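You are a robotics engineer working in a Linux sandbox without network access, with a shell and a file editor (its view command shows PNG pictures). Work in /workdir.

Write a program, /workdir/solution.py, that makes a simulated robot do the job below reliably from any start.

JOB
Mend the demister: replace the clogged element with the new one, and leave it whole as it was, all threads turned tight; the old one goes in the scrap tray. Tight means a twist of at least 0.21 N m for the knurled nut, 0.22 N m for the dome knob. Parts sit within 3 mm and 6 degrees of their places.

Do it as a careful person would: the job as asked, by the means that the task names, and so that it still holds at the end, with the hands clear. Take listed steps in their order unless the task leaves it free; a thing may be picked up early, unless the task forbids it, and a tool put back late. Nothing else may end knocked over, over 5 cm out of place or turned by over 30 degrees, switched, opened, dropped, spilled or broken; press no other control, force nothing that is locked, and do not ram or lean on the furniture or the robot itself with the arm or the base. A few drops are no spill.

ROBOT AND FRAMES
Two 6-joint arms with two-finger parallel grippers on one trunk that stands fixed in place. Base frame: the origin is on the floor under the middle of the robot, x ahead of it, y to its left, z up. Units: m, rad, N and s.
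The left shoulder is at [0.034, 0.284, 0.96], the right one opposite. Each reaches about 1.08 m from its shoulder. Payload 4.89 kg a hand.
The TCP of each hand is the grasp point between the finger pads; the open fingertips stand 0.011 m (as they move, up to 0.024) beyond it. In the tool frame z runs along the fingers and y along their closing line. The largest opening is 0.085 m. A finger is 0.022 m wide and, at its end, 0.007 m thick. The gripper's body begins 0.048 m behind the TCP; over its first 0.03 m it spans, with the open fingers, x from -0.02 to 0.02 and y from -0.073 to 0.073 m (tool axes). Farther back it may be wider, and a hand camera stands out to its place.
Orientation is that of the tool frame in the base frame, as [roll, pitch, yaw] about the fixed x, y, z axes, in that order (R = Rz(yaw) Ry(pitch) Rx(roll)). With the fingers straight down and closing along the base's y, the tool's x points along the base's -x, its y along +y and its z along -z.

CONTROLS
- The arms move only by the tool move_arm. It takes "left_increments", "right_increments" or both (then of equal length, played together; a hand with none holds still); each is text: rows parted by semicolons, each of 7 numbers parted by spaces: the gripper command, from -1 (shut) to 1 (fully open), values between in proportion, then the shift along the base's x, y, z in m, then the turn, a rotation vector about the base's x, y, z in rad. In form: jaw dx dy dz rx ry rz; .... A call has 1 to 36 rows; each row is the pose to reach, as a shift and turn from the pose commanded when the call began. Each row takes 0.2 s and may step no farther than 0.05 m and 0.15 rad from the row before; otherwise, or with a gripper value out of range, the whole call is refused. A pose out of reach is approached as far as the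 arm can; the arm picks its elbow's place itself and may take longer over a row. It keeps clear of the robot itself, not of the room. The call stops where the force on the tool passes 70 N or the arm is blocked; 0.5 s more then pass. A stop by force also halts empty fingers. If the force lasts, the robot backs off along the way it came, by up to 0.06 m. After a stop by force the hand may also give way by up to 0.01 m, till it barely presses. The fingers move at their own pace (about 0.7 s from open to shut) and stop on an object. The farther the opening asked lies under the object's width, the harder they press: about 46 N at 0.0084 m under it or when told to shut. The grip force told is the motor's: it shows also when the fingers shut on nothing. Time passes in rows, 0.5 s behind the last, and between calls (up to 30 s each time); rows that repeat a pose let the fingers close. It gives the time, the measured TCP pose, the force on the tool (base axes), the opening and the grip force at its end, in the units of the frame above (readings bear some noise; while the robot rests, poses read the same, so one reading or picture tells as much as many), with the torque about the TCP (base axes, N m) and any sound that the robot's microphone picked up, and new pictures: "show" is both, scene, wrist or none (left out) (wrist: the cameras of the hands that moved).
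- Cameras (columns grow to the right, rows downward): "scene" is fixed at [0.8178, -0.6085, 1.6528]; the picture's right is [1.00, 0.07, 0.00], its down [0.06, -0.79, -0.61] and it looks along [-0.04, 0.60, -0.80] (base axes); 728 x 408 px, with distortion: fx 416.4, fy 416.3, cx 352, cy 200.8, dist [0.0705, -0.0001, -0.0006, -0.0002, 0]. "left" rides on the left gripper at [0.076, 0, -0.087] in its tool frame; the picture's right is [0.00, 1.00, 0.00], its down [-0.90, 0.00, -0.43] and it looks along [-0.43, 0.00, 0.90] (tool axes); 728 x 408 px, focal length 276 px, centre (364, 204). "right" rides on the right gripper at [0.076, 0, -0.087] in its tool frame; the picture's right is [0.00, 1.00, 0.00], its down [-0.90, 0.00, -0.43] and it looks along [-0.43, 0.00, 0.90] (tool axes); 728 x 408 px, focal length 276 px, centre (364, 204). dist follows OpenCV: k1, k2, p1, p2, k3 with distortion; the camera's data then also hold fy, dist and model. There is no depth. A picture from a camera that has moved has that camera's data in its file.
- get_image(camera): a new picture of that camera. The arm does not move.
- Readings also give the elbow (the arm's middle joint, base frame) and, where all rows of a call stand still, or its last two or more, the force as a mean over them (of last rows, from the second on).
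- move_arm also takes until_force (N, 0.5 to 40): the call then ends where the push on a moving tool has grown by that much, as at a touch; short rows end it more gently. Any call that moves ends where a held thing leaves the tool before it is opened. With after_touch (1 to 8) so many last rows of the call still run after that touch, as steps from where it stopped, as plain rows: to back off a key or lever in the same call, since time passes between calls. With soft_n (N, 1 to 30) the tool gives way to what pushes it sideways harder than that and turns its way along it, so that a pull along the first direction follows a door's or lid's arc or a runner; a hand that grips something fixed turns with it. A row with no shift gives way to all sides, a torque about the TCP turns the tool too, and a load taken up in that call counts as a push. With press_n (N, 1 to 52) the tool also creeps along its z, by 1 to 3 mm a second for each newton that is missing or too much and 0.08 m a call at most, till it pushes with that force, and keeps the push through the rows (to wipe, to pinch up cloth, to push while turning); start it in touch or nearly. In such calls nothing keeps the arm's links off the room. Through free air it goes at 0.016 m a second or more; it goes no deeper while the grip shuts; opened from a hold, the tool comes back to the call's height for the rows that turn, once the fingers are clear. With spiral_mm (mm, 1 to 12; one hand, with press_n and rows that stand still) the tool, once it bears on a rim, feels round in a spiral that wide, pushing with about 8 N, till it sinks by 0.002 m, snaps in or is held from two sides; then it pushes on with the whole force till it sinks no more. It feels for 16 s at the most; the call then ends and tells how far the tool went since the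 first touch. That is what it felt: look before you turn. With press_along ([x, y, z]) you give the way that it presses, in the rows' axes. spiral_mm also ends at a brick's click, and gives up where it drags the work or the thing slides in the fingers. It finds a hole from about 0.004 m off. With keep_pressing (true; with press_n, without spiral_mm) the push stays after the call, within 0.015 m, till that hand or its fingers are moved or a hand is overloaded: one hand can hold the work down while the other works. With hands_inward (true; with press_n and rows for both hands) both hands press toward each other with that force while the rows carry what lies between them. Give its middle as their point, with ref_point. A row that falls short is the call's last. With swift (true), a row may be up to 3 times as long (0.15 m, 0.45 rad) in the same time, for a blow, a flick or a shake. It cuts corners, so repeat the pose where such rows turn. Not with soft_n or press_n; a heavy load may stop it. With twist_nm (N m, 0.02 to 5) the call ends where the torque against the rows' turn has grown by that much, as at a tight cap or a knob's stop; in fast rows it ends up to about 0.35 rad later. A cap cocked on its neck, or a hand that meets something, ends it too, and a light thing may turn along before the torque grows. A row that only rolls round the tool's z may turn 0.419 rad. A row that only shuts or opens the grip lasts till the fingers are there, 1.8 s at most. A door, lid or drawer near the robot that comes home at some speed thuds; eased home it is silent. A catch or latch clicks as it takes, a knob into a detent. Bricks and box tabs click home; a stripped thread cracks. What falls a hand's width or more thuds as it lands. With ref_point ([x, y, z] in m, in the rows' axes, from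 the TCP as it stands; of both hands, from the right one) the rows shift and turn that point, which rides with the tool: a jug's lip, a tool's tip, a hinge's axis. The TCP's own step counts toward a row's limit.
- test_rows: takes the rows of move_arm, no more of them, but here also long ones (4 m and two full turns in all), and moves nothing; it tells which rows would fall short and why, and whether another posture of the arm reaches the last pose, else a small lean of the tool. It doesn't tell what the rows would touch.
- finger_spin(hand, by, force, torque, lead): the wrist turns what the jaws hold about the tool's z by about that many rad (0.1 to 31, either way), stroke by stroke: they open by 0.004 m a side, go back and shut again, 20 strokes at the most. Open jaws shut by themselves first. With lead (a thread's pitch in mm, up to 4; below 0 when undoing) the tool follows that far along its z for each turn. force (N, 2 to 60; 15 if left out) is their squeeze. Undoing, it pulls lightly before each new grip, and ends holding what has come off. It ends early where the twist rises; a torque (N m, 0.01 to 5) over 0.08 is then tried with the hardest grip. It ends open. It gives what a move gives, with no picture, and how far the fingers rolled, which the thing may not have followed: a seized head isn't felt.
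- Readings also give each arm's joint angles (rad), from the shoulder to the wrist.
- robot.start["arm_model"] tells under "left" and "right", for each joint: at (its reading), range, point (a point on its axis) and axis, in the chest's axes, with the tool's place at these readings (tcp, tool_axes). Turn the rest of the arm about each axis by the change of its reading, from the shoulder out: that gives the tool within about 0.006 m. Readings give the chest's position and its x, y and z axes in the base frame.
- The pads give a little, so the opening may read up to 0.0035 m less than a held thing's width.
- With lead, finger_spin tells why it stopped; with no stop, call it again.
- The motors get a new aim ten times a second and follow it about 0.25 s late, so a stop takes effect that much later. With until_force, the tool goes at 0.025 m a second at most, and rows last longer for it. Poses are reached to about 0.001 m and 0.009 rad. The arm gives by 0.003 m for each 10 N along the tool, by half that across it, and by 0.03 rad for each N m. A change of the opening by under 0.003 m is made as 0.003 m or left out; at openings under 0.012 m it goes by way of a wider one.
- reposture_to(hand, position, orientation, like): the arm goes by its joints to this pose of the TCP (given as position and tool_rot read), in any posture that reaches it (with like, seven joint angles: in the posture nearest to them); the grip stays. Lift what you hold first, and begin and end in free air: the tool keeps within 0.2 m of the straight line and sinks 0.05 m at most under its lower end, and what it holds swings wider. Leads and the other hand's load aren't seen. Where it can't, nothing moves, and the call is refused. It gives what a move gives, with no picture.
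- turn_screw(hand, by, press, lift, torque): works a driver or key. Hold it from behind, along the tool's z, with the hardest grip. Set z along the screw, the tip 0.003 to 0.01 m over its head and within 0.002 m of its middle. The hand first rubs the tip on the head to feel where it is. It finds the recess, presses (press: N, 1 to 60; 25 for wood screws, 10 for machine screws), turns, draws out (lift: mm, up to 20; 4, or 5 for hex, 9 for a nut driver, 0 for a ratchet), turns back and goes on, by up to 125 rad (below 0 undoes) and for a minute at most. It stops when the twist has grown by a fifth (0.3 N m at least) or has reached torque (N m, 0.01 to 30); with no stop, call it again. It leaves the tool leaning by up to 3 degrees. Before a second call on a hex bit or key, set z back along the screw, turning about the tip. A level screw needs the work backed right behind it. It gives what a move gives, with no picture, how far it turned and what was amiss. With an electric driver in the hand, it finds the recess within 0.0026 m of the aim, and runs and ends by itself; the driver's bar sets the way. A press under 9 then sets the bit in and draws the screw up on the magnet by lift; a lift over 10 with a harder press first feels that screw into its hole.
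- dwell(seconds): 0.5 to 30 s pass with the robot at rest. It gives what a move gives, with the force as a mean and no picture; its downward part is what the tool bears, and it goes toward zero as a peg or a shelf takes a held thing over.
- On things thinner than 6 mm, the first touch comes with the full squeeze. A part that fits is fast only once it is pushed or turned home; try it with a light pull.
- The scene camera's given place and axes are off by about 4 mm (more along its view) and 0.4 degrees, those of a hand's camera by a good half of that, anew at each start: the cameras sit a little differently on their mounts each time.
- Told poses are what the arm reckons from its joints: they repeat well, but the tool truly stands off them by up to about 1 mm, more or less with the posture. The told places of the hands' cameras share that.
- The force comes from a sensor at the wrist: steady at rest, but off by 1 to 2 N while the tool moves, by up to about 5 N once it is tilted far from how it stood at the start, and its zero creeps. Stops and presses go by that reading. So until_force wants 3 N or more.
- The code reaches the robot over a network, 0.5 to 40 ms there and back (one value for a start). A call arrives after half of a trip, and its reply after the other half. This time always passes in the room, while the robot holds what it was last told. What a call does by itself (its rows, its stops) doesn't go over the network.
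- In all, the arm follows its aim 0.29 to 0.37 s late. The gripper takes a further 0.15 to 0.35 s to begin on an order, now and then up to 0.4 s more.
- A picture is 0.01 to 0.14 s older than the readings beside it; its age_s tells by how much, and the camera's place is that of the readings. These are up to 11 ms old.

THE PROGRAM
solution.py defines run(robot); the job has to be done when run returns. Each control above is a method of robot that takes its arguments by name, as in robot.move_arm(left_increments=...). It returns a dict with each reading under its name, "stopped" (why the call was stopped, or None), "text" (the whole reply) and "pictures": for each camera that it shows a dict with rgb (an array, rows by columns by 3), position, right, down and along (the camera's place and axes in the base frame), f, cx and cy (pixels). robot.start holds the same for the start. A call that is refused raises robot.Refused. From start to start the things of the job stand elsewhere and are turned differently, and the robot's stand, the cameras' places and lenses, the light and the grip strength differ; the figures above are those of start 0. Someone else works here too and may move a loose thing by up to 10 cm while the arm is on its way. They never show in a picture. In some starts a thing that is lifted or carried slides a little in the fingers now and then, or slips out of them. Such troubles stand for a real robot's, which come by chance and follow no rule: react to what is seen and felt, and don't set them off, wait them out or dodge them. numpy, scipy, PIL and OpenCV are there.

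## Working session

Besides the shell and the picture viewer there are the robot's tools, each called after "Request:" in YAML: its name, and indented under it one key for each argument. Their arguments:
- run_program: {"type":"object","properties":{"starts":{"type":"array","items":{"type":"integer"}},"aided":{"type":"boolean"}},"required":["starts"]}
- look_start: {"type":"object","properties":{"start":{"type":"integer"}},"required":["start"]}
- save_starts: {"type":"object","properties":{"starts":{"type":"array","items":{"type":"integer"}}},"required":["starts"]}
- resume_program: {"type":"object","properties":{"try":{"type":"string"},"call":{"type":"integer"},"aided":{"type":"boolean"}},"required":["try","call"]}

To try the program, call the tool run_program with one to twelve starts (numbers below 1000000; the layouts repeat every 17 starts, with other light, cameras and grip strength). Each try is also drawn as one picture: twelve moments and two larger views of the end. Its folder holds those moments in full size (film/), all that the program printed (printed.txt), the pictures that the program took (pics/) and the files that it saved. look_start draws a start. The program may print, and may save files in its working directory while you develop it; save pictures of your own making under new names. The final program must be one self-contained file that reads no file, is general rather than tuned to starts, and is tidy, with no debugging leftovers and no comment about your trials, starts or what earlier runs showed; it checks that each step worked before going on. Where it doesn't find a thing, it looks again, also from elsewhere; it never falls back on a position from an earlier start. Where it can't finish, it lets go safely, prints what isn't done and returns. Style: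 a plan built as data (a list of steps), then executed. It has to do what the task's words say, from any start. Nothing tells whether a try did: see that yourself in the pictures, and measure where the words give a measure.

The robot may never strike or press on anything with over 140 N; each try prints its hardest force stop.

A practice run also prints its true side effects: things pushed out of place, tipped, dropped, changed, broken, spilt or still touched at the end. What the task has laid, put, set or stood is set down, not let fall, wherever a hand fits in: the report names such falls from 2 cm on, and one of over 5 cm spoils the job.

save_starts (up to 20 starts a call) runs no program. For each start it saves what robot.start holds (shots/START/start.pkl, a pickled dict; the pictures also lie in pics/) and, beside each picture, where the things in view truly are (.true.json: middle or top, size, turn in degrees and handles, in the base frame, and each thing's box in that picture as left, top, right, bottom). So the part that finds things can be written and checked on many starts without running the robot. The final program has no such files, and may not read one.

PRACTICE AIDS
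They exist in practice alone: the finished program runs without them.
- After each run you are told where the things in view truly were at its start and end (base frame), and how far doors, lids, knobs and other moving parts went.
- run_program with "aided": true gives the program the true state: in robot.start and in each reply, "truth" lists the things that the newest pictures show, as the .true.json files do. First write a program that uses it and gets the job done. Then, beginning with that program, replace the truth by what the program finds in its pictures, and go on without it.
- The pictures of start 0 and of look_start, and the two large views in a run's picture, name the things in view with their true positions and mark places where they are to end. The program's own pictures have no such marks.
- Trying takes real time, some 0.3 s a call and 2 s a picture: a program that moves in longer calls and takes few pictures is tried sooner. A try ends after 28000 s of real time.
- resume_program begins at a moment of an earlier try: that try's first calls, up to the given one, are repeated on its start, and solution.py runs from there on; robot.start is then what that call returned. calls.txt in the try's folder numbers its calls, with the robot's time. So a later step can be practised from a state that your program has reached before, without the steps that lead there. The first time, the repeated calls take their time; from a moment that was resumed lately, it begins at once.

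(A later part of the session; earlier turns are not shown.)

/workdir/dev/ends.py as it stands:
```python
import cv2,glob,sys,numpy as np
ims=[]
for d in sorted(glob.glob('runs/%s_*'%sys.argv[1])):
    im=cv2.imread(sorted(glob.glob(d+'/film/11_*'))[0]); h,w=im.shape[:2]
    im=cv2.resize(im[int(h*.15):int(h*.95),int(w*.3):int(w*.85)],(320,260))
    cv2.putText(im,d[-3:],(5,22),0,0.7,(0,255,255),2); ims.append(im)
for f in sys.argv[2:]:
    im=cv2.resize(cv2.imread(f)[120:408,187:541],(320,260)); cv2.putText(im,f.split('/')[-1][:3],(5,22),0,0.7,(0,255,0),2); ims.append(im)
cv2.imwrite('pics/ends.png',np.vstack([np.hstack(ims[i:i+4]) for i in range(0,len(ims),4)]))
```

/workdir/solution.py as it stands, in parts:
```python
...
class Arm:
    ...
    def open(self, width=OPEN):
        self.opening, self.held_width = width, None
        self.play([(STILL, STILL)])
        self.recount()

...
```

View /workdir/pics/ends.png

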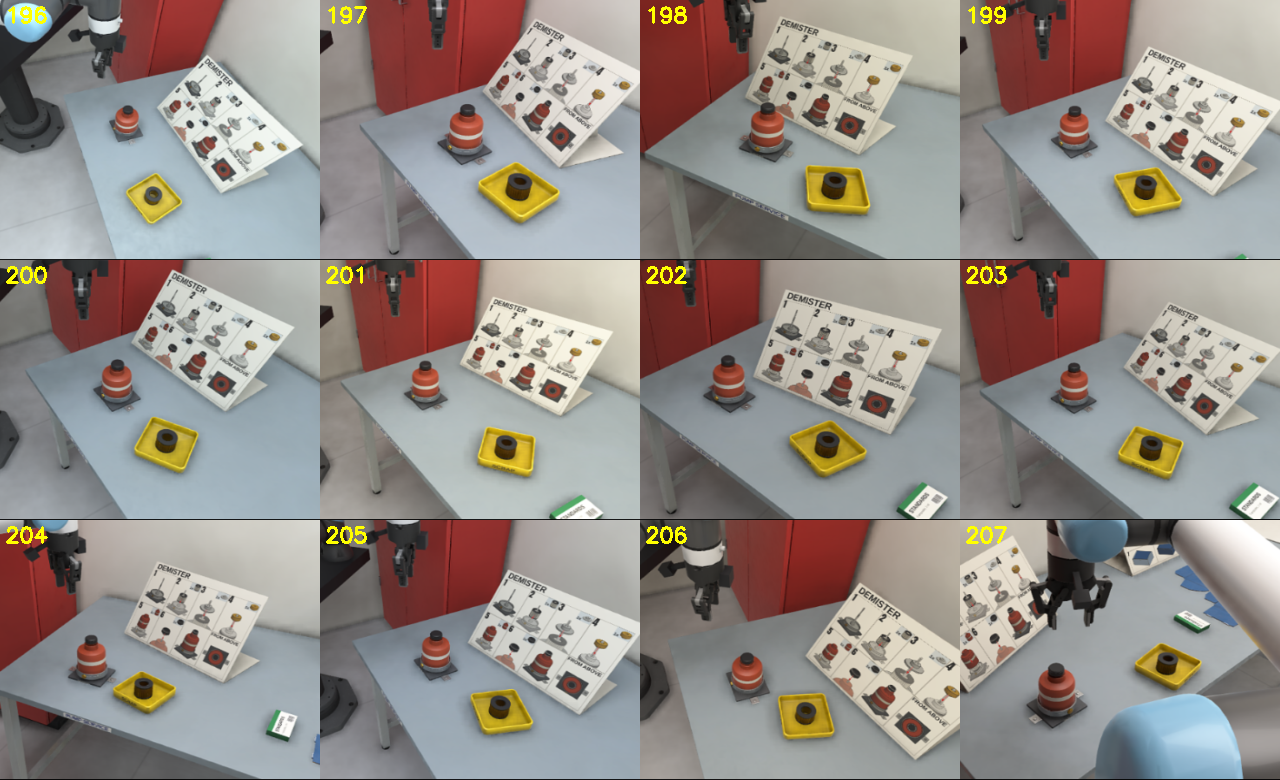

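Request:
run_program:
  starts: [208,209,210,211,212,213,214,215,216,217,218,219]

```text
start 208: the program ran to its end; ended at 723 s after 352 calls; force stops 0; side effects: none; picture: runs/033_start208/film.png
truly, at the start (base frame, m): element middle [0.645, -0.217, 0.762], turned 14.0 degrees; filter dome middle [0.764, -0.156, 0.818], turned -45.0 degrees; dome knob middle [0.764, -0.156, 0.878], turned -45.0 degrees; scrap tray top [0.856, -0.297, 0.744], turned 117.0 degrees; fire hose cabinet right door middle [0.533, 0.455, 1.1], turned to 0.0 degrees (shut 0.0, open 100.0)
truly, at the end (base frame, m): element middle [0.763, -0.156, 0.79], turned 14.0 degrees; filter dome middle [0.763, -0.157, 0.818], turned -46.0 degrees; dome knob middle [0.764, -0.156, 0.878], turned 107.0 degrees; clogged element middle [0.855, -0.296, 0.766], turned -47.0 degrees; scrap tray top [0.856, -0.297, 0.744], turned 117.0 degrees; fire hose cabinet right door middle [0.533, 0.455, 1.1], turned to 0.0 degrees (shut 0.0, open 100.0); scrap tray middle [0.856, -0.297, 0.755], turned 117.0 degrees; demister leaflet middle [1.005, -0.092, 0.873], turned -29.0 degrees
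truly, parts that move: fire hose cabinet right door turns from 0 (shut) to 100 (open) degrees: 0 at the start, 0 to 0 on the way, 0 at the end
Done: draw the left arm back.
Done: find the demister.
Done: measure the demister.
Done: find the new element.
Done: find the scrap tray and free room.
Done: unscrew the dome knob.
Done: lift the dome off.
Done: unscrew the knurled nut.
Done: lift the clamp plate off.
Done: put the clogged element in the scrap tray.
Done: fit the new element.
Done: fit the clamp plate.
Done: screw the knurled nut tight.
Done: fit the dome.
Done: screw the dome knob tight.
Done: stand clear.

start 209: the program ran to its end; ended at 741 s after 353 calls; force stops 0; side effects: none; picture: runs/033_start209/film.png
truly, at the start (base frame, m): element middle [0.657, -0.131, 0.762], turned -56.0 degrees; filter dome middle [0.764, -0.085, 0.818], turned -45.0 degrees; dome knob middle [0.764, -0.085, 0.878], turned -45.0 degrees; scrap tray top [1.0, -0.226, 0.744], turned 123.0 degrees; fire hose cabinet right door middle [0.533, 0.526, 1.1], turned to 0.0 degrees (shut 0.0, open 100.0)
truly, at the end (base frame, m): element middle [0.763, -0.085, 0.79], turned -72.0 degrees; filter dome middle [0.763, -0.086, 0.818], turned -45.0 degrees; dome knob middle [0.764, -0.085, 0.878], turned 147.0 degrees; clogged element middle [0.995, -0.224, 0.766], turned -58.0 degrees; scrap tray top [1.0, -0.226, 0.744], turned 123.0 degrees; fire hose cabinet right door middle [0.533, 0.526, 1.1], turned to 0.0 degrees (shut 0.0, open 100.0)
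truly, parts that move: fire hose cabinet right door turns from 0 (shut) to 100 (open) degrees: 0 at the start, 0 to 0 on the way, 0 at the end; blue mailer left inner wall turns from 90 (shut) to 0 (open) degrees: 0 at the start, 0 to 0 on the way, 0 at the end; blue mailer left wall top turns from 90 (shut) to 0 (open) degrees: 0 at the start, 0 to 0 on the way, 0 at the end
Done: draw the left arm back.
Done: find the demister.
Done: measure the demister.
Done: find the new element.
Done: find the scrap tray and free room.
Done: unscrew the dome knob.
Done: lift the dome off.
Done: unscrew the knurled nut.
Done: lift the clamp plate off.
Done: put the clogged element in the scrap tray.
Done: fit the new element.
Done: fit the clamp plate.
Done: screw the knurled nut tight.
Done: fit the dome.
Done: screw the dome knob tight.
Done: stand clear.

start 210: the program ran to its end; ended at 710 s after 349 calls; force stops 0; side effects: none; picture: runs/033_start210/film.png
truly, at the start (base frame, m): element middle [0.681, -0.219, 0.762], turned 123.0 degrees; filter dome middle [0.728, -0.12, 0.818], turned -45.0 degrees; dome knob middle [0.728, -0.12, 0.878], turned -45.0 degrees; scrap tray top [0.925, -0.356, 0.744], turned -15.0 degrees; fire hose cabinet right door middle [0.498, 0.491, 1.1], turned to 0.0 degrees (shut 0.0, open 100.0)
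truly, at the end (base frame, m): element middle [0.728, -0.121, 0.79], turned 93.0 degrees; filter dome middle [0.729, -0.121, 0.818], turned -45.0 degrees; dome knob middle [0.728, -0.12, 0.878], turned -172.0 degrees; clogged element middle [0.925, -0.354, 0.766], turned -12.0 degrees; scrap tray top [0.926, -0.356, 0.744], turned -15.0 degrees; fire hose cabinet right door middle [0.498, 0.491, 1.1], turned to 0.0 degrees (shut 0.0, open 100.0)
truly, parts that move: fire hose cabinet right door turns from 0 (shut) to 100 (open) degrees: 0 at the start, 0 to 0 on the way, 0 at the end; blue mailer left inner wall turns from 90 (shut) to 0 (open) degrees: 0 at the start, 0 to 0 on the way, 0 at the end; blue mailer left wall top turns from 90 (shut) to 0 (open) degrees: 0 at the start, 0 to 0 on the way, 0 at the end; blue mailer left outer wall turns from 90 (shut) to 0 (open) degrees: -0 at the start, -0 to -0 on the way, -0 at the end; blue mailer left back ear turns from 90 (shut) to 0 (open) degrees: 0 at the start, 0 to 0 on the way, 0 at the end; blue mailer left front ear turns from 90 (shut) to 0 (open) degrees: -0 at the start, -0 to -0 on the way, -0 at the end
Done: draw the left arm back.
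Done: find the demister.
Done: measure the demister.
Done: find the new element.
Done: find the scrap tray and free room.
Done: unscrew the dome knob.
Done: lift the dome off.
Done: unscrew the knurled nut.
Done: lift the clamp plate off.
Done: put the clogged element in the scrap tray.
Done: fit the new element.
Done: fit the clamp plate.
Done: screw the knurled nut tight.
Done: fit the dome.
Done: screw the dome knob tight.
Done: stand clear.

start 211: the program ran to its end; ended at 732 s after 352 calls; force stops 0; side effects: none; picture: runs/033_start211/film.png
truly, at the start (base frame, m): element middle [0.698, -0.165, 0.762], turned -166.0 degrees; filter dome middle [0.799, -0.12, 0.818], turned -45.0 degrees; dome knob middle [0.799, -0.12, 0.878], turned -45.0 degrees; scrap tray top [0.918, -0.348, 0.744], turned -35.0 degrees; fire hose cabinet right door middle [0.569, 0.491, 1.1], turned to 0.0 degrees (shut 0.0, open 100.0)
truly, at the end (base frame, m): element middle [0.799, -0.12, 0.79], turned -159.0 degrees; filter dome middle [0.799, -0.12, 0.818], turned -45.0 degrees; dome knob middle [0.799, -0.12, 0.878], turned -162.0 degrees; clogged element middle [0.919, -0.349, 0.766], turned -67.0 degrees; scrap tray top [0.918, -0.348, 0.744], turned -35.0 degrees; fire hose cabinet right door middle [0.569, 0.491, 1.1], turned to 0.0 degrees (shut 0.0, open 100.0); demister leaflet middle [0.993, 0.018, 0.873], turned -65.0 degrees; scrap tray middle [0.918, -0.348, 0.755], turned -35.0 degrees
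truly, parts that move: fire hose cabinet right door turns from 0 (shut) to 100 (open) degrees: 0 at the start, 0 to 0 on the way, 0 at the end; blue mailer left inner wall turns from 90 (shut) to 0 (open) degrees: 0 at the start, 0 to 0 on the way, 0 at the end; blue mailer left wall top turns from 90 (shut) to 0 (open) degrees: 0 at the start, 0 to 0 on the way, 0 at the end
Done: draw the left arm back.
Done: find the demister.
Done: measure the demister.
Done: find the new element.
Done: find the scrap tray and free room.
Done: unscrew the dome knob.
Done: lift the dome off.
Done: unscrew the knurled nut.
Done: lift the clamp plate off.
Done: put the clogged element in the scrap tray.
Done: fit the new element.
Done: fit the clamp plate.
Done: screw the knurled nut tight.
Done: fit the dome.
Done: screw the dome knob tight.
Done: stand clear.

start 212: the program ran to its end; ended at 872 s after 431 calls; force stops 0; side effects: none; picture: runs/033_start212/film.png
truly, at the start (base frame, m): element middle [0.699, -0.133, 0.762], turned 55.0 degrees; filter dome middle [0.799, -0.05, 0.818], turned -45.0 degrees; dome knob middle [0.799, -0.05, 0.878], turned -45.0 degrees; scrap tray top [0.95, -0.168, 0.744], turned 2.0 degrees; fire hose cabinet right door middle [0.569, 0.561, 1.1], turned to 0.0 degrees (shut 0.0, open 100.0)
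truly, at the end (base frame, m): element middle [0.799, -0.05, 0.79], turned 55.0 degrees; filter dome middle [0.8, -0.051, 0.818], turned -38.0 degrees; dome knob middle [0.799, -0.05, 0.878], turned -167.0 degrees; clogged element middle [0.951, -0.165, 0.766], turned -9.0 degrees; scrap tray top [0.951, -0.168, 0.744], turned 2.0 degrees; fire hose cabinet right door middle [0.569, 0.561, 1.1], turned to 0.0 degrees (shut 0.0, open 100.0); scrap tray middle [0.951, -0.168, 0.755], turned 2.0 degrees
truly, parts that move: fire hose cabinet right door turns from 0 (shut) to 100 (open) degrees: 0 at the start, 0 to 0 on the way, 0 at the end
Done: draw the left arm back.
Done: find the demister.
Done: measure the demister.
Done: find the new element.
Done: find the scrap tray and free room.
Done: unscrew the dome knob.
Done: lift the dome off.
Done: unscrew the knurled nut.
Done: lift the clamp plate off.
Done: put the clogged element in the scrap tray.
Done: fit the new element.
Done: fit the clamp plate.
The knurled nut slipped out of the fingers; fetching it again.
The knurled nut slipped out of the fingers; fetching it again.
Done: screw the knurled nut tight.
Done: fit the dome.
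Done: screw the dome knob tight.
Done: stand clear.

start 213: the program ran to its end; ended at 866 s after 433 calls; force stops 0; side effects: none; picture: runs/033_start213/film.png
truly, at the start (base frame, m): element middle [0.839, -0.303, 0.762], turned -105.0 degrees; filter dome middle [0.764, -0.156, 0.818], turned -45.0 degrees; dome knob middle [0.764, -0.156, 0.878], turned -45.0 degrees; scrap tray top [0.967, -0.385, 0.744], turned -29.0 degrees; fire hose cabinet right door middle [0.533, 0.455, 1.1], turned to 0.0 degrees (shut 0.0, open 100.0)
truly, at the end (base frame, m): element middle [0.763, -0.156, 0.79], turned -98.0 degrees; filter dome middle [0.763, -0.155, 0.818], turned -31.0 degrees; dome knob middle [0.764, -0.156, 0.878], turned -173.0 degrees; clogged element middle [0.967, -0.384, 0.766], turned -58.0 degrees; scrap tray top [0.967, -0.385, 0.744], turned -29.0 degrees; fire hose cabinet right door middle [0.533, 0.455, 1.1], turned to 0.0 degrees (shut 0.0, open 100.0)
truly, parts that move: fire hose cabinet right door turns from 0 (shut) to 100 (open) degrees: 0 at the start, 0 to 0 on the way, 0 at the end; blue mailer left inner wall turns from 90 (shut) to 0 (open) degrees: 0 at the start, 0 to 0 on the way, 0 at the end; blue mailer left wall top turns from 90 (shut) to 0 (open) degrees: 0 at the start, 0 to 0 on the way, 0 at the end; blue mailer left outer wall turns from 90 (shut) to 0 (open) degrees: -0 at the start, -0 to -0 on the way, -0 at the end; blue mailer left back ear turns from 90 (shut) to 0 (open) degrees: 0 at the start, 0 to 0 on the way, 0 at the end; blue mailer left front ear turns from 90 (shut) to 0 (open) degrees: -0 at the start, -0 to -0 on the way, -0 at the end
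Done: draw the left arm back.
Done: find the demister.
Done: measure the demister.
Done: find the new element.
Done: find the scrap tray and free room.
Done: unscrew the dome knob.
Done: lift the dome off.
Done: unscrew the knurled nut.
Done: lift the clamp plate off.
Done: put the clogged element in the scrap tray.
Done: fit the new element.
Done: fit the clamp plate.
The knurled nut slipped out of the fingers; fetching it again.
The knurled nut does not stand where it was put; fetching it again.
Done: screw the knurled nut tight.
The dome slipped out of the fingers; fetching it again.
Done: fit the dome.
Done: screw the dome knob tight.
Done: stand clear.

start 214: the program ran to its end; ended at 709 s after 347 calls; force stops 0; side effects: none; picture: runs/033_start214/film.png
truly, at the start (base frame, m): element middle [0.829, -0.29, 0.762], turned 121.0 degrees; filter dome middle [0.834, -0.085, 0.818], turned -45.0 degrees; dome knob middle [0.834, -0.085, 0.878], turned -45.0 degrees; scrap tray top [0.974, -0.232, 0.744], turned 139.0 degrees; fire hose cabinet right door middle [0.604, 0.526, 1.1], turned to 0.0 degrees (shut 0.0, open 100.0)
truly, at the end (base frame, m): element middle [0.834, -0.085, 0.79], turned 136.0 degrees; filter dome middle [0.835, -0.084, 0.818], turned -45.0 degrees; dome knob middle [0.834, -0.085, 0.878], turned 177.0 degrees; clogged element middle [0.97, -0.229, 0.766], turned -60.0 degrees; scrap tray top [0.974, -0.232, 0.744], turned 139.0 degrees; fire hose cabinet right door middle [0.604, 0.526, 1.1], turned to 0.0 degrees (shut 0.0, open 100.0); scrap tray middle [0.974, -0.232, 0.755], turned 139.0 degrees
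truly, parts that move: fire hose cabinet right door turns from 0 (shut) to 100 (open) degrees: 0 at the start, 0 to 0 on the way, 0 at the end
Done: draw the left arm back.
Done: find the demister.
Done: measure the demister.
Done: find the new element.
Done: find the scrap tray and free room.
Done: unscrew the dome knob.
Done: lift the dome off.
Done: unscrew the knurled nut.
Done: lift the clamp plate off.
Done: put the clogged element in the scrap tray.
Done: fit the new element.
Done: fit the clamp plate.
Done: screw the knurled nut tight.
Done: fit the dome.
Done: screw the dome knob tight.
Done: stand clear.

start 215: the program ran to its end; ended at 711 s after 348 calls; force stops 0; side effects: none; picture: runs/033_start215/film.png
truly, at the start (base frame, m): element middle [0.681, -0.291, 0.762], turned 56.0 degrees; filter dome middle [0.764, -0.226, 0.818], turned -45.0 degrees; dome knob middle [0.764, -0.226, 0.878], turned -45.0 degrees; scrap tray top [0.867, -0.434, 0.744], turned -108.0 degrees; fire hose cabinet right door middle [0.533, 0.385, 1.1], turned to 0.0 degrees (shut 0.0, open 100.0)
truly, at the end (base frame, m): element middle [0.764, -0.226, 0.79], turned 40.0 degrees; filter dome middle [0.764, -0.226, 0.818], turned -45.0 degrees; dome knob middle [0.764, -0.226, 0.878], turned -171.0 degrees; clogged element middle [0.865, -0.433, 0.766], turned -89.0 degrees; scrap tray top [0.867, -0.434, 0.744], turned -108.0 degrees; fire hose cabinet right door middle [0.533, 0.385, 1.1], turned to 0.0 degrees (shut 0.0, open 100.0); demister leaflet middle [0.958, -0.092, 0.873], turned -59.0 degrees; scrap tray middle [0.867, -0.434, 0.755], turned -108.0 degrees
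truly, parts that move: fire hose cabinet right door turns from 0 (shut) to 100 (open) degrees: 0 at the start, 0 to 0 on the way, 0 at the end
Done: draw the left arm back.
Done: find the demister.
Done: measure the demister.
Done: find the new element.
Done: find the scrap tray and free room.
Done: unscrew the dome knob.
Done: lift the dome off.
Done: unscrew the knurled nut.
Done: lift the clamp plate off.
Done: put the clogged element in the scrap tray.
Done: fit the new element.
Done: fit the clamp plate.
Done: screw the knurled nut tight.
Done: fit the dome.
Done: screw the dome knob tight.
Done: stand clear.

start 216: the program ran to its end; ended at 739 s after 371 calls; force stops 0; side effects: none; picture: runs/033_start216/film.png
truly, at the start (base frame, m): element middle [0.678, -0.164, 0.762], turned 49.0 degrees; filter dome middle [0.799, -0.12, 0.818], turned -45.0 degrees; dome knob middle [0.799, -0.12, 0.878], turned -45.0 degrees; scrap tray top [1.014, -0.297, 0.744], turned -64.0 degrees; fire hose cabinet right door middle [0.568, 0.491, 1.1], turned to 0.0 degrees (shut 0.0, open 100.0)
truly, at the end (base frame, m): element middle [0.799, -0.121, 0.79], turned 50.0 degrees; filter dome middle [0.799, -0.121, 0.818], turned -45.0 degrees; dome knob middle [0.799, -0.12, 0.878], turned -173.0 degrees; clogged element middle [1.011, -0.296, 0.766], turned -64.0 degrees; scrap tray top [1.014, -0.297, 0.744], turned -64.0 degrees; fire hose cabinet right door middle [0.568, 0.491, 1.1], turned to 0.0 degrees (shut 0.0, open 100.0)
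truly, parts that move: fire hose cabinet right door turns from 0 (shut) to 100 (open) degrees: 0 at the start, 0 to 0 on the way, 0 at the end; blue mailer left inner wall turns from 90 (shut) to 0 (open) degrees: 0 at the start, 0 to 0 on the way, 0 at the end
Done: draw the left arm back.
Done: find the demister.
Done: measure the demister.
Done: find the new element.
Done: find the scrap tray and free room.
Done: unscrew the dome knob.
Done: lift the dome off.
Done: unscrew the knurled nut.
Done: lift the clamp plate off.
Done: put the clogged element in the scrap tray.
Done: fit the new element.
Done: fit the clamp plate.
Done: screw the knurled nut tight.
Done: fit the dome.
Done: screw the dome knob tight.
Done: stand clear.

start 217: the program ran to its end; ended at 698 s after 350 calls; force stops 0; side effects: none; picture: runs/033_start217/film.png
truly, at the start (base frame, m): element middle [0.896, -0.037, 0.762], turned -156.0 degrees; filter dome middle [0.764, -0.085, 0.818], turned -45.0 degrees; dome knob middle [0.764, -0.085, 0.878], turned -45.0 degrees; scrap tray top [0.929, -0.245, 0.744], turned 77.0 degrees; fire hose cabinet right door middle [0.533, 0.526, 1.1], turned to 0.0 degrees (shut 0.0, open 100.0)
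truly, at the end (base frame, m): element middle [0.763, -0.084, 0.79], turned -170.0 degrees; filter dome middle [0.764, -0.086, 0.818], turned -45.0 degrees; dome knob middle [0.764, -0.085, 0.878], turned -167.0 degrees; clogged element middle [0.927, -0.243, 0.766], turned -40.0 degrees; scrap tray top [0.929, -0.245, 0.744], turned 77.0 degrees; fire hose cabinet right door middle [0.533, 0.526, 1.1], turned to 0.0 degrees (shut 0.0, open 100.0); scrap tray middle [0.929, -0.245, 0.755], turned 77.0 degrees
truly, parts that move: fire hose cabinet right door turns from 0 (shut) to 100 (open) degrees: 0 at the start, 0 to 0 on the way, 0 at the end; blue mailer left inner wall turns from 90 (shut) to 0 (open) degrees: 0 at the start, 0 to 0 on the way, 0 at the end
Done: draw the left arm back.
Done: find the demister.
Done: measure the demister.
Done: find the new element.
Done: find the scrap tray and free room.
Done: unscrew the dome knob.
Done: lift the dome off.
Done: unscrew the knurled nut.
Done: lift the clamp plate off.
Done: put the clogged element in the scrap tray.
Done: fit the new element.
Done: fit the clamp plate.
Done: screw the knurled nut tight.
Done: fit the dome.
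Done: screw the dome knob tight.
Done: stand clear.

start 218: the program ran to its end; ended at 705 s after 347 calls; force stops 0; side effects: none; picture: runs/033_start218/film.png
truly, at the start (base frame, m): element middle [0.737, -0.256, 0.762], turned -48.0 degrees; filter dome middle [0.764, -0.085, 0.818], turned -45.0 degrees; dome knob middle [0.764, -0.085, 0.878], turned -45.0 degrees; scrap tray top [1.016, -0.3, 0.744], turned -8.0 degrees; fire hose cabinet right door middle [0.533, 0.526, 1.1], turned to 0.0 degrees (shut 0.0, open 100.0)
truly, at the end (base frame, m): element middle [0.764, -0.085, 0.79], turned -34.0 degrees; filter dome middle [0.765, -0.085, 0.818], turned -45.0 degrees; dome knob middle [0.764, -0.085, 0.878], turned -170.0 degrees; clogged element middle [1.013, -0.296, 0.766], turned -89.0 degrees; scrap tray top [1.017, -0.3, 0.744], turned -8.0 degrees; fire hose cabinet right door middle [0.533, 0.526, 1.1], turned to 0.0 degrees (shut 0.0, open 100.0)
truly, parts that move: fire hose cabinet right door turns from 0 (shut) to 100 (open) degrees: 0 at the start, 0 to 0 on the way, 0 at the end; blue mailer left inner wall turns from 90 (shut) to 0 (open) degrees: 0 at the start, 0 to 0 on the way, 0 at the end
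Done: draw the left arm back.
Done: find the demister.
Done: measure the demister.
Done: find the new element.
Done: find the scrap tray and free room.
Done: unscrew the dome knob.
Done: lift the dome off.
Done: unscrew the knurled nut.
Done: lift the clamp plate off.
Done: put the clogged element in the scrap tray.
Done: fit the new element.
Done: fit the clamp plate.
Done: screw the knurled nut tight.
Done: fit the dome.
Done: screw the dome knob tight.
Done: stand clear.

start 219: the program ran to its end; ended at 732 s after 354 calls; force stops 0; side effects: none; picture: runs/033_start219/film.png
truly, at the start (base frame, m): element middle [0.811, -0.348, 0.762], turned -167.0 degrees; filter dome middle [0.728, -0.191, 0.818], turned -45.0 degrees; dome knob middle [0.728, -0.191, 0.878], turned -45.0 degrees; scrap tray top [0.958, -0.411, 0.744], turned -62.0 degrees; fire hose cabinet right door middle [0.498, 0.42, 1.1], turned to 0.0 degrees (shut 0.0, open 100.0)
truly, at the end (base frame, m): element middle [0.728, -0.191, 0.79], turned -152.0 degrees; filter dome middle [0.727, -0.19, 0.818], turned -45.0 degrees; dome knob middle [0.728, -0.191, 0.878], turned -170.0 degrees; clogged element middle [0.956, -0.408, 0.766], turned -62.0 degrees; scrap tray top [0.958, -0.411, 0.744], turned -62.0 degrees; fire hose cabinet right door middle [0.498, 0.42, 1.1], turned to 0.0 degrees (shut 0.0, open 100.0)
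truly, parts that move: fire hose cabinet right door turns from 0 (shut) to 100 (open) degrees: 0 at the start, 0 to 0 on the way, 0 at the end; blue mailer left inner wall turns from 90 (shut) to 0 (open) degrees: 0 at the start, 0 to 0 on the way, 0 at the end; blue mailer left wall top turns from 90 (shut) to 0 (open) degrees: 0 at the start, 0 to 0 on the way, 0 at the end; blue mailer left outer wall turns from 90 (shut) to 0 (open) degrees: -0 at the start, -0 to -0 on the way, -0 at the end; blue mailer left front ear turns from 90 (shut) to 0 (open) degrees: -0 at the start, -0 to -0 on the way, -0 at the end
Done: draw the left arm back.
Done: find the demister.
Done: measure the demister.
Done: find the new element.
Done: find the scrap tray and free room.
Done: unscrew the dome knob.
Done: lift the dome off.
Done: unscrew the knurled nut.
Done: lift the clamp plate off.
Done: put the clogged element in the scrap tray.
Done: fit the new element.
Done: fit the clamp plate.
Done: screw the knurled nut tight.
Done: fit the dome.
Done: screw the dome knob tight.
Done: stand clear.
```

```bash
cd /workdir; cmp solution.py runs/033_start219/solution.py && echo same; python dev/ends.py 033; for d in runs/033_*; do echo -n "${d: -3}:$(grep -c finger_spin $d/calls.txt) "; done; echo; grep -lc "slipped" runs/032_*/printed.txt runs/033_*/printed.txt; grep -h "slipped\|does not\|Stopped" runs/032_*/printed.txt runs/033_*/printed.txt
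python - <<'E'
import glob,cv2,numpy as np
ims=[]
for s in (211,212,213):
    d='runs/033_start%d'%s; lines=[l.split() for l in open(d+'/calls.txt')]
    pics=[f for f in sorted(glob.glob(d+'/pics/*.png')) if not f.split('/')[-1].startswith('000')]
    calls=[int(l[0]) for l in lines if 'get_image' in l]; spins=[int(l[0]) for l in lines if 'finger_spin' in l]
    f=next(p for p,c in zip(pics,calls) if c>spins[1])
    im=cv2.resize(cv2.imread(f)[130:340,259:469],None,fx=2,fy=2,interpolation=cv2.INTER_CUBIC); cv2.putText(im,str(s),(5,28),0,1,(0,255,255),2); ims.append(im)
cv2.imwrite('pics/nuts033.png',np.hstack(ims))
E
```

```text
same
208:4 209:4 210:4 211:4 212:4 213:4 214:4 215:4 216:4 217:4 218:4 219:4 
runs/032_start205/printed.txt
runs/033_start212/printed.txt
runs/033_start213/printed.txt
The dome slipped out of the fingers; fetching it again.
The knurled nut slipped out of the fingers; fetching it again.
The knurled nut slipped out of the fingers; fetching it again.
The knurled nut slipped out of the fingers; fetching it again.
The knurled nut does not stand where it was put; fetching it again.
The dome slipped out of the fingers; fetching it again.
```

View /workdir/pics/ends.png

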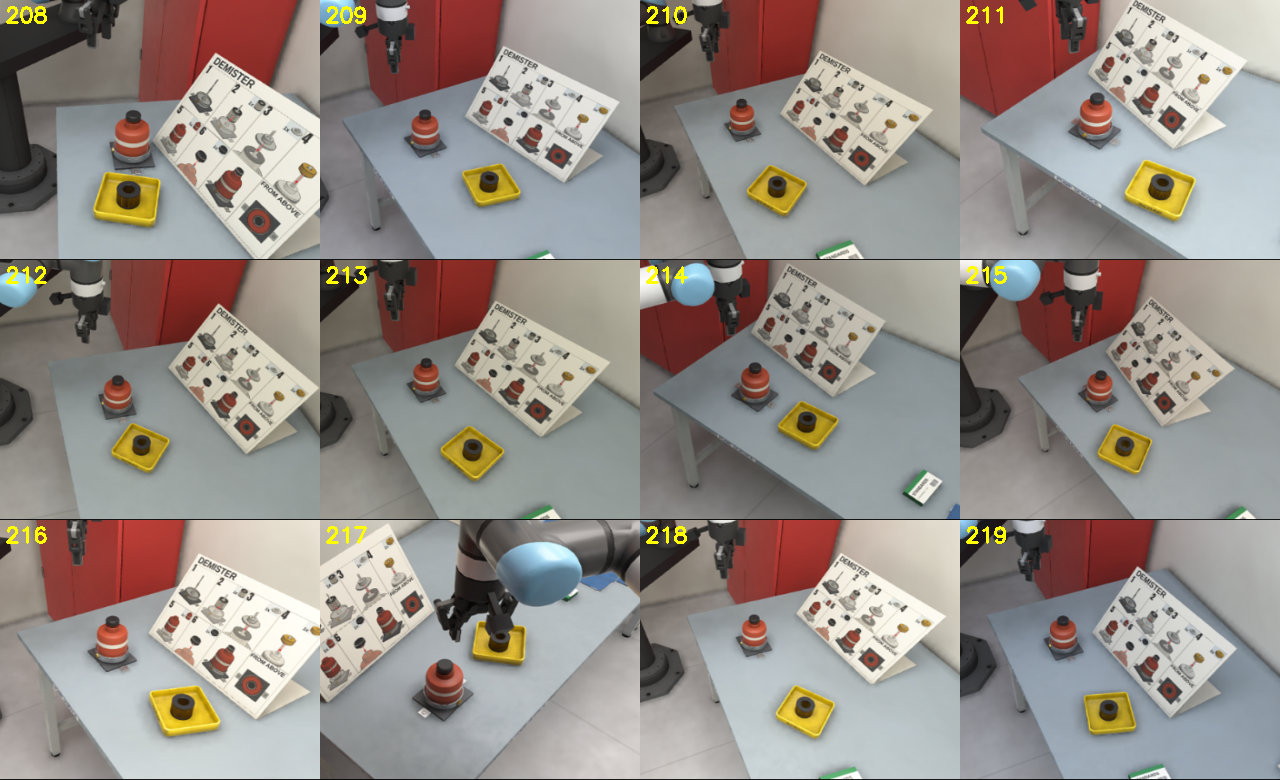

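View /workdir/pics/nuts033.png

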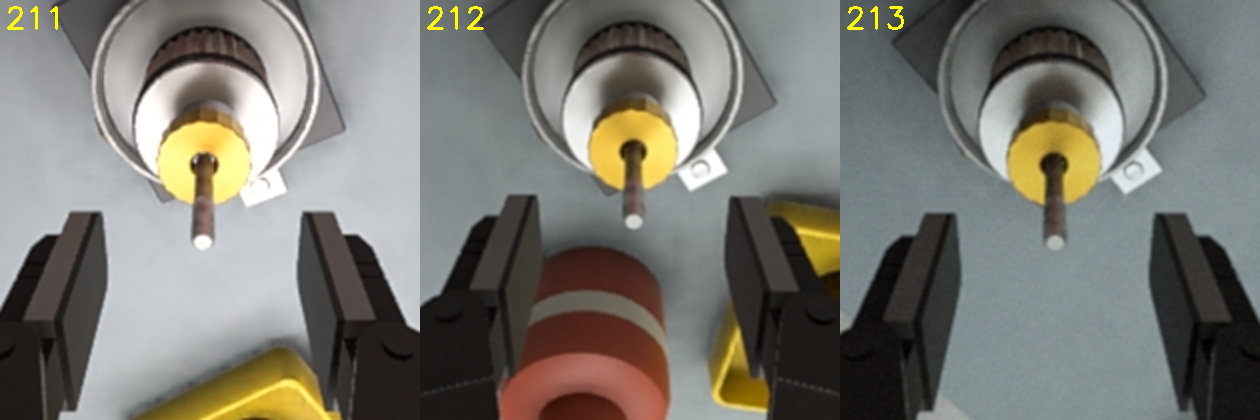

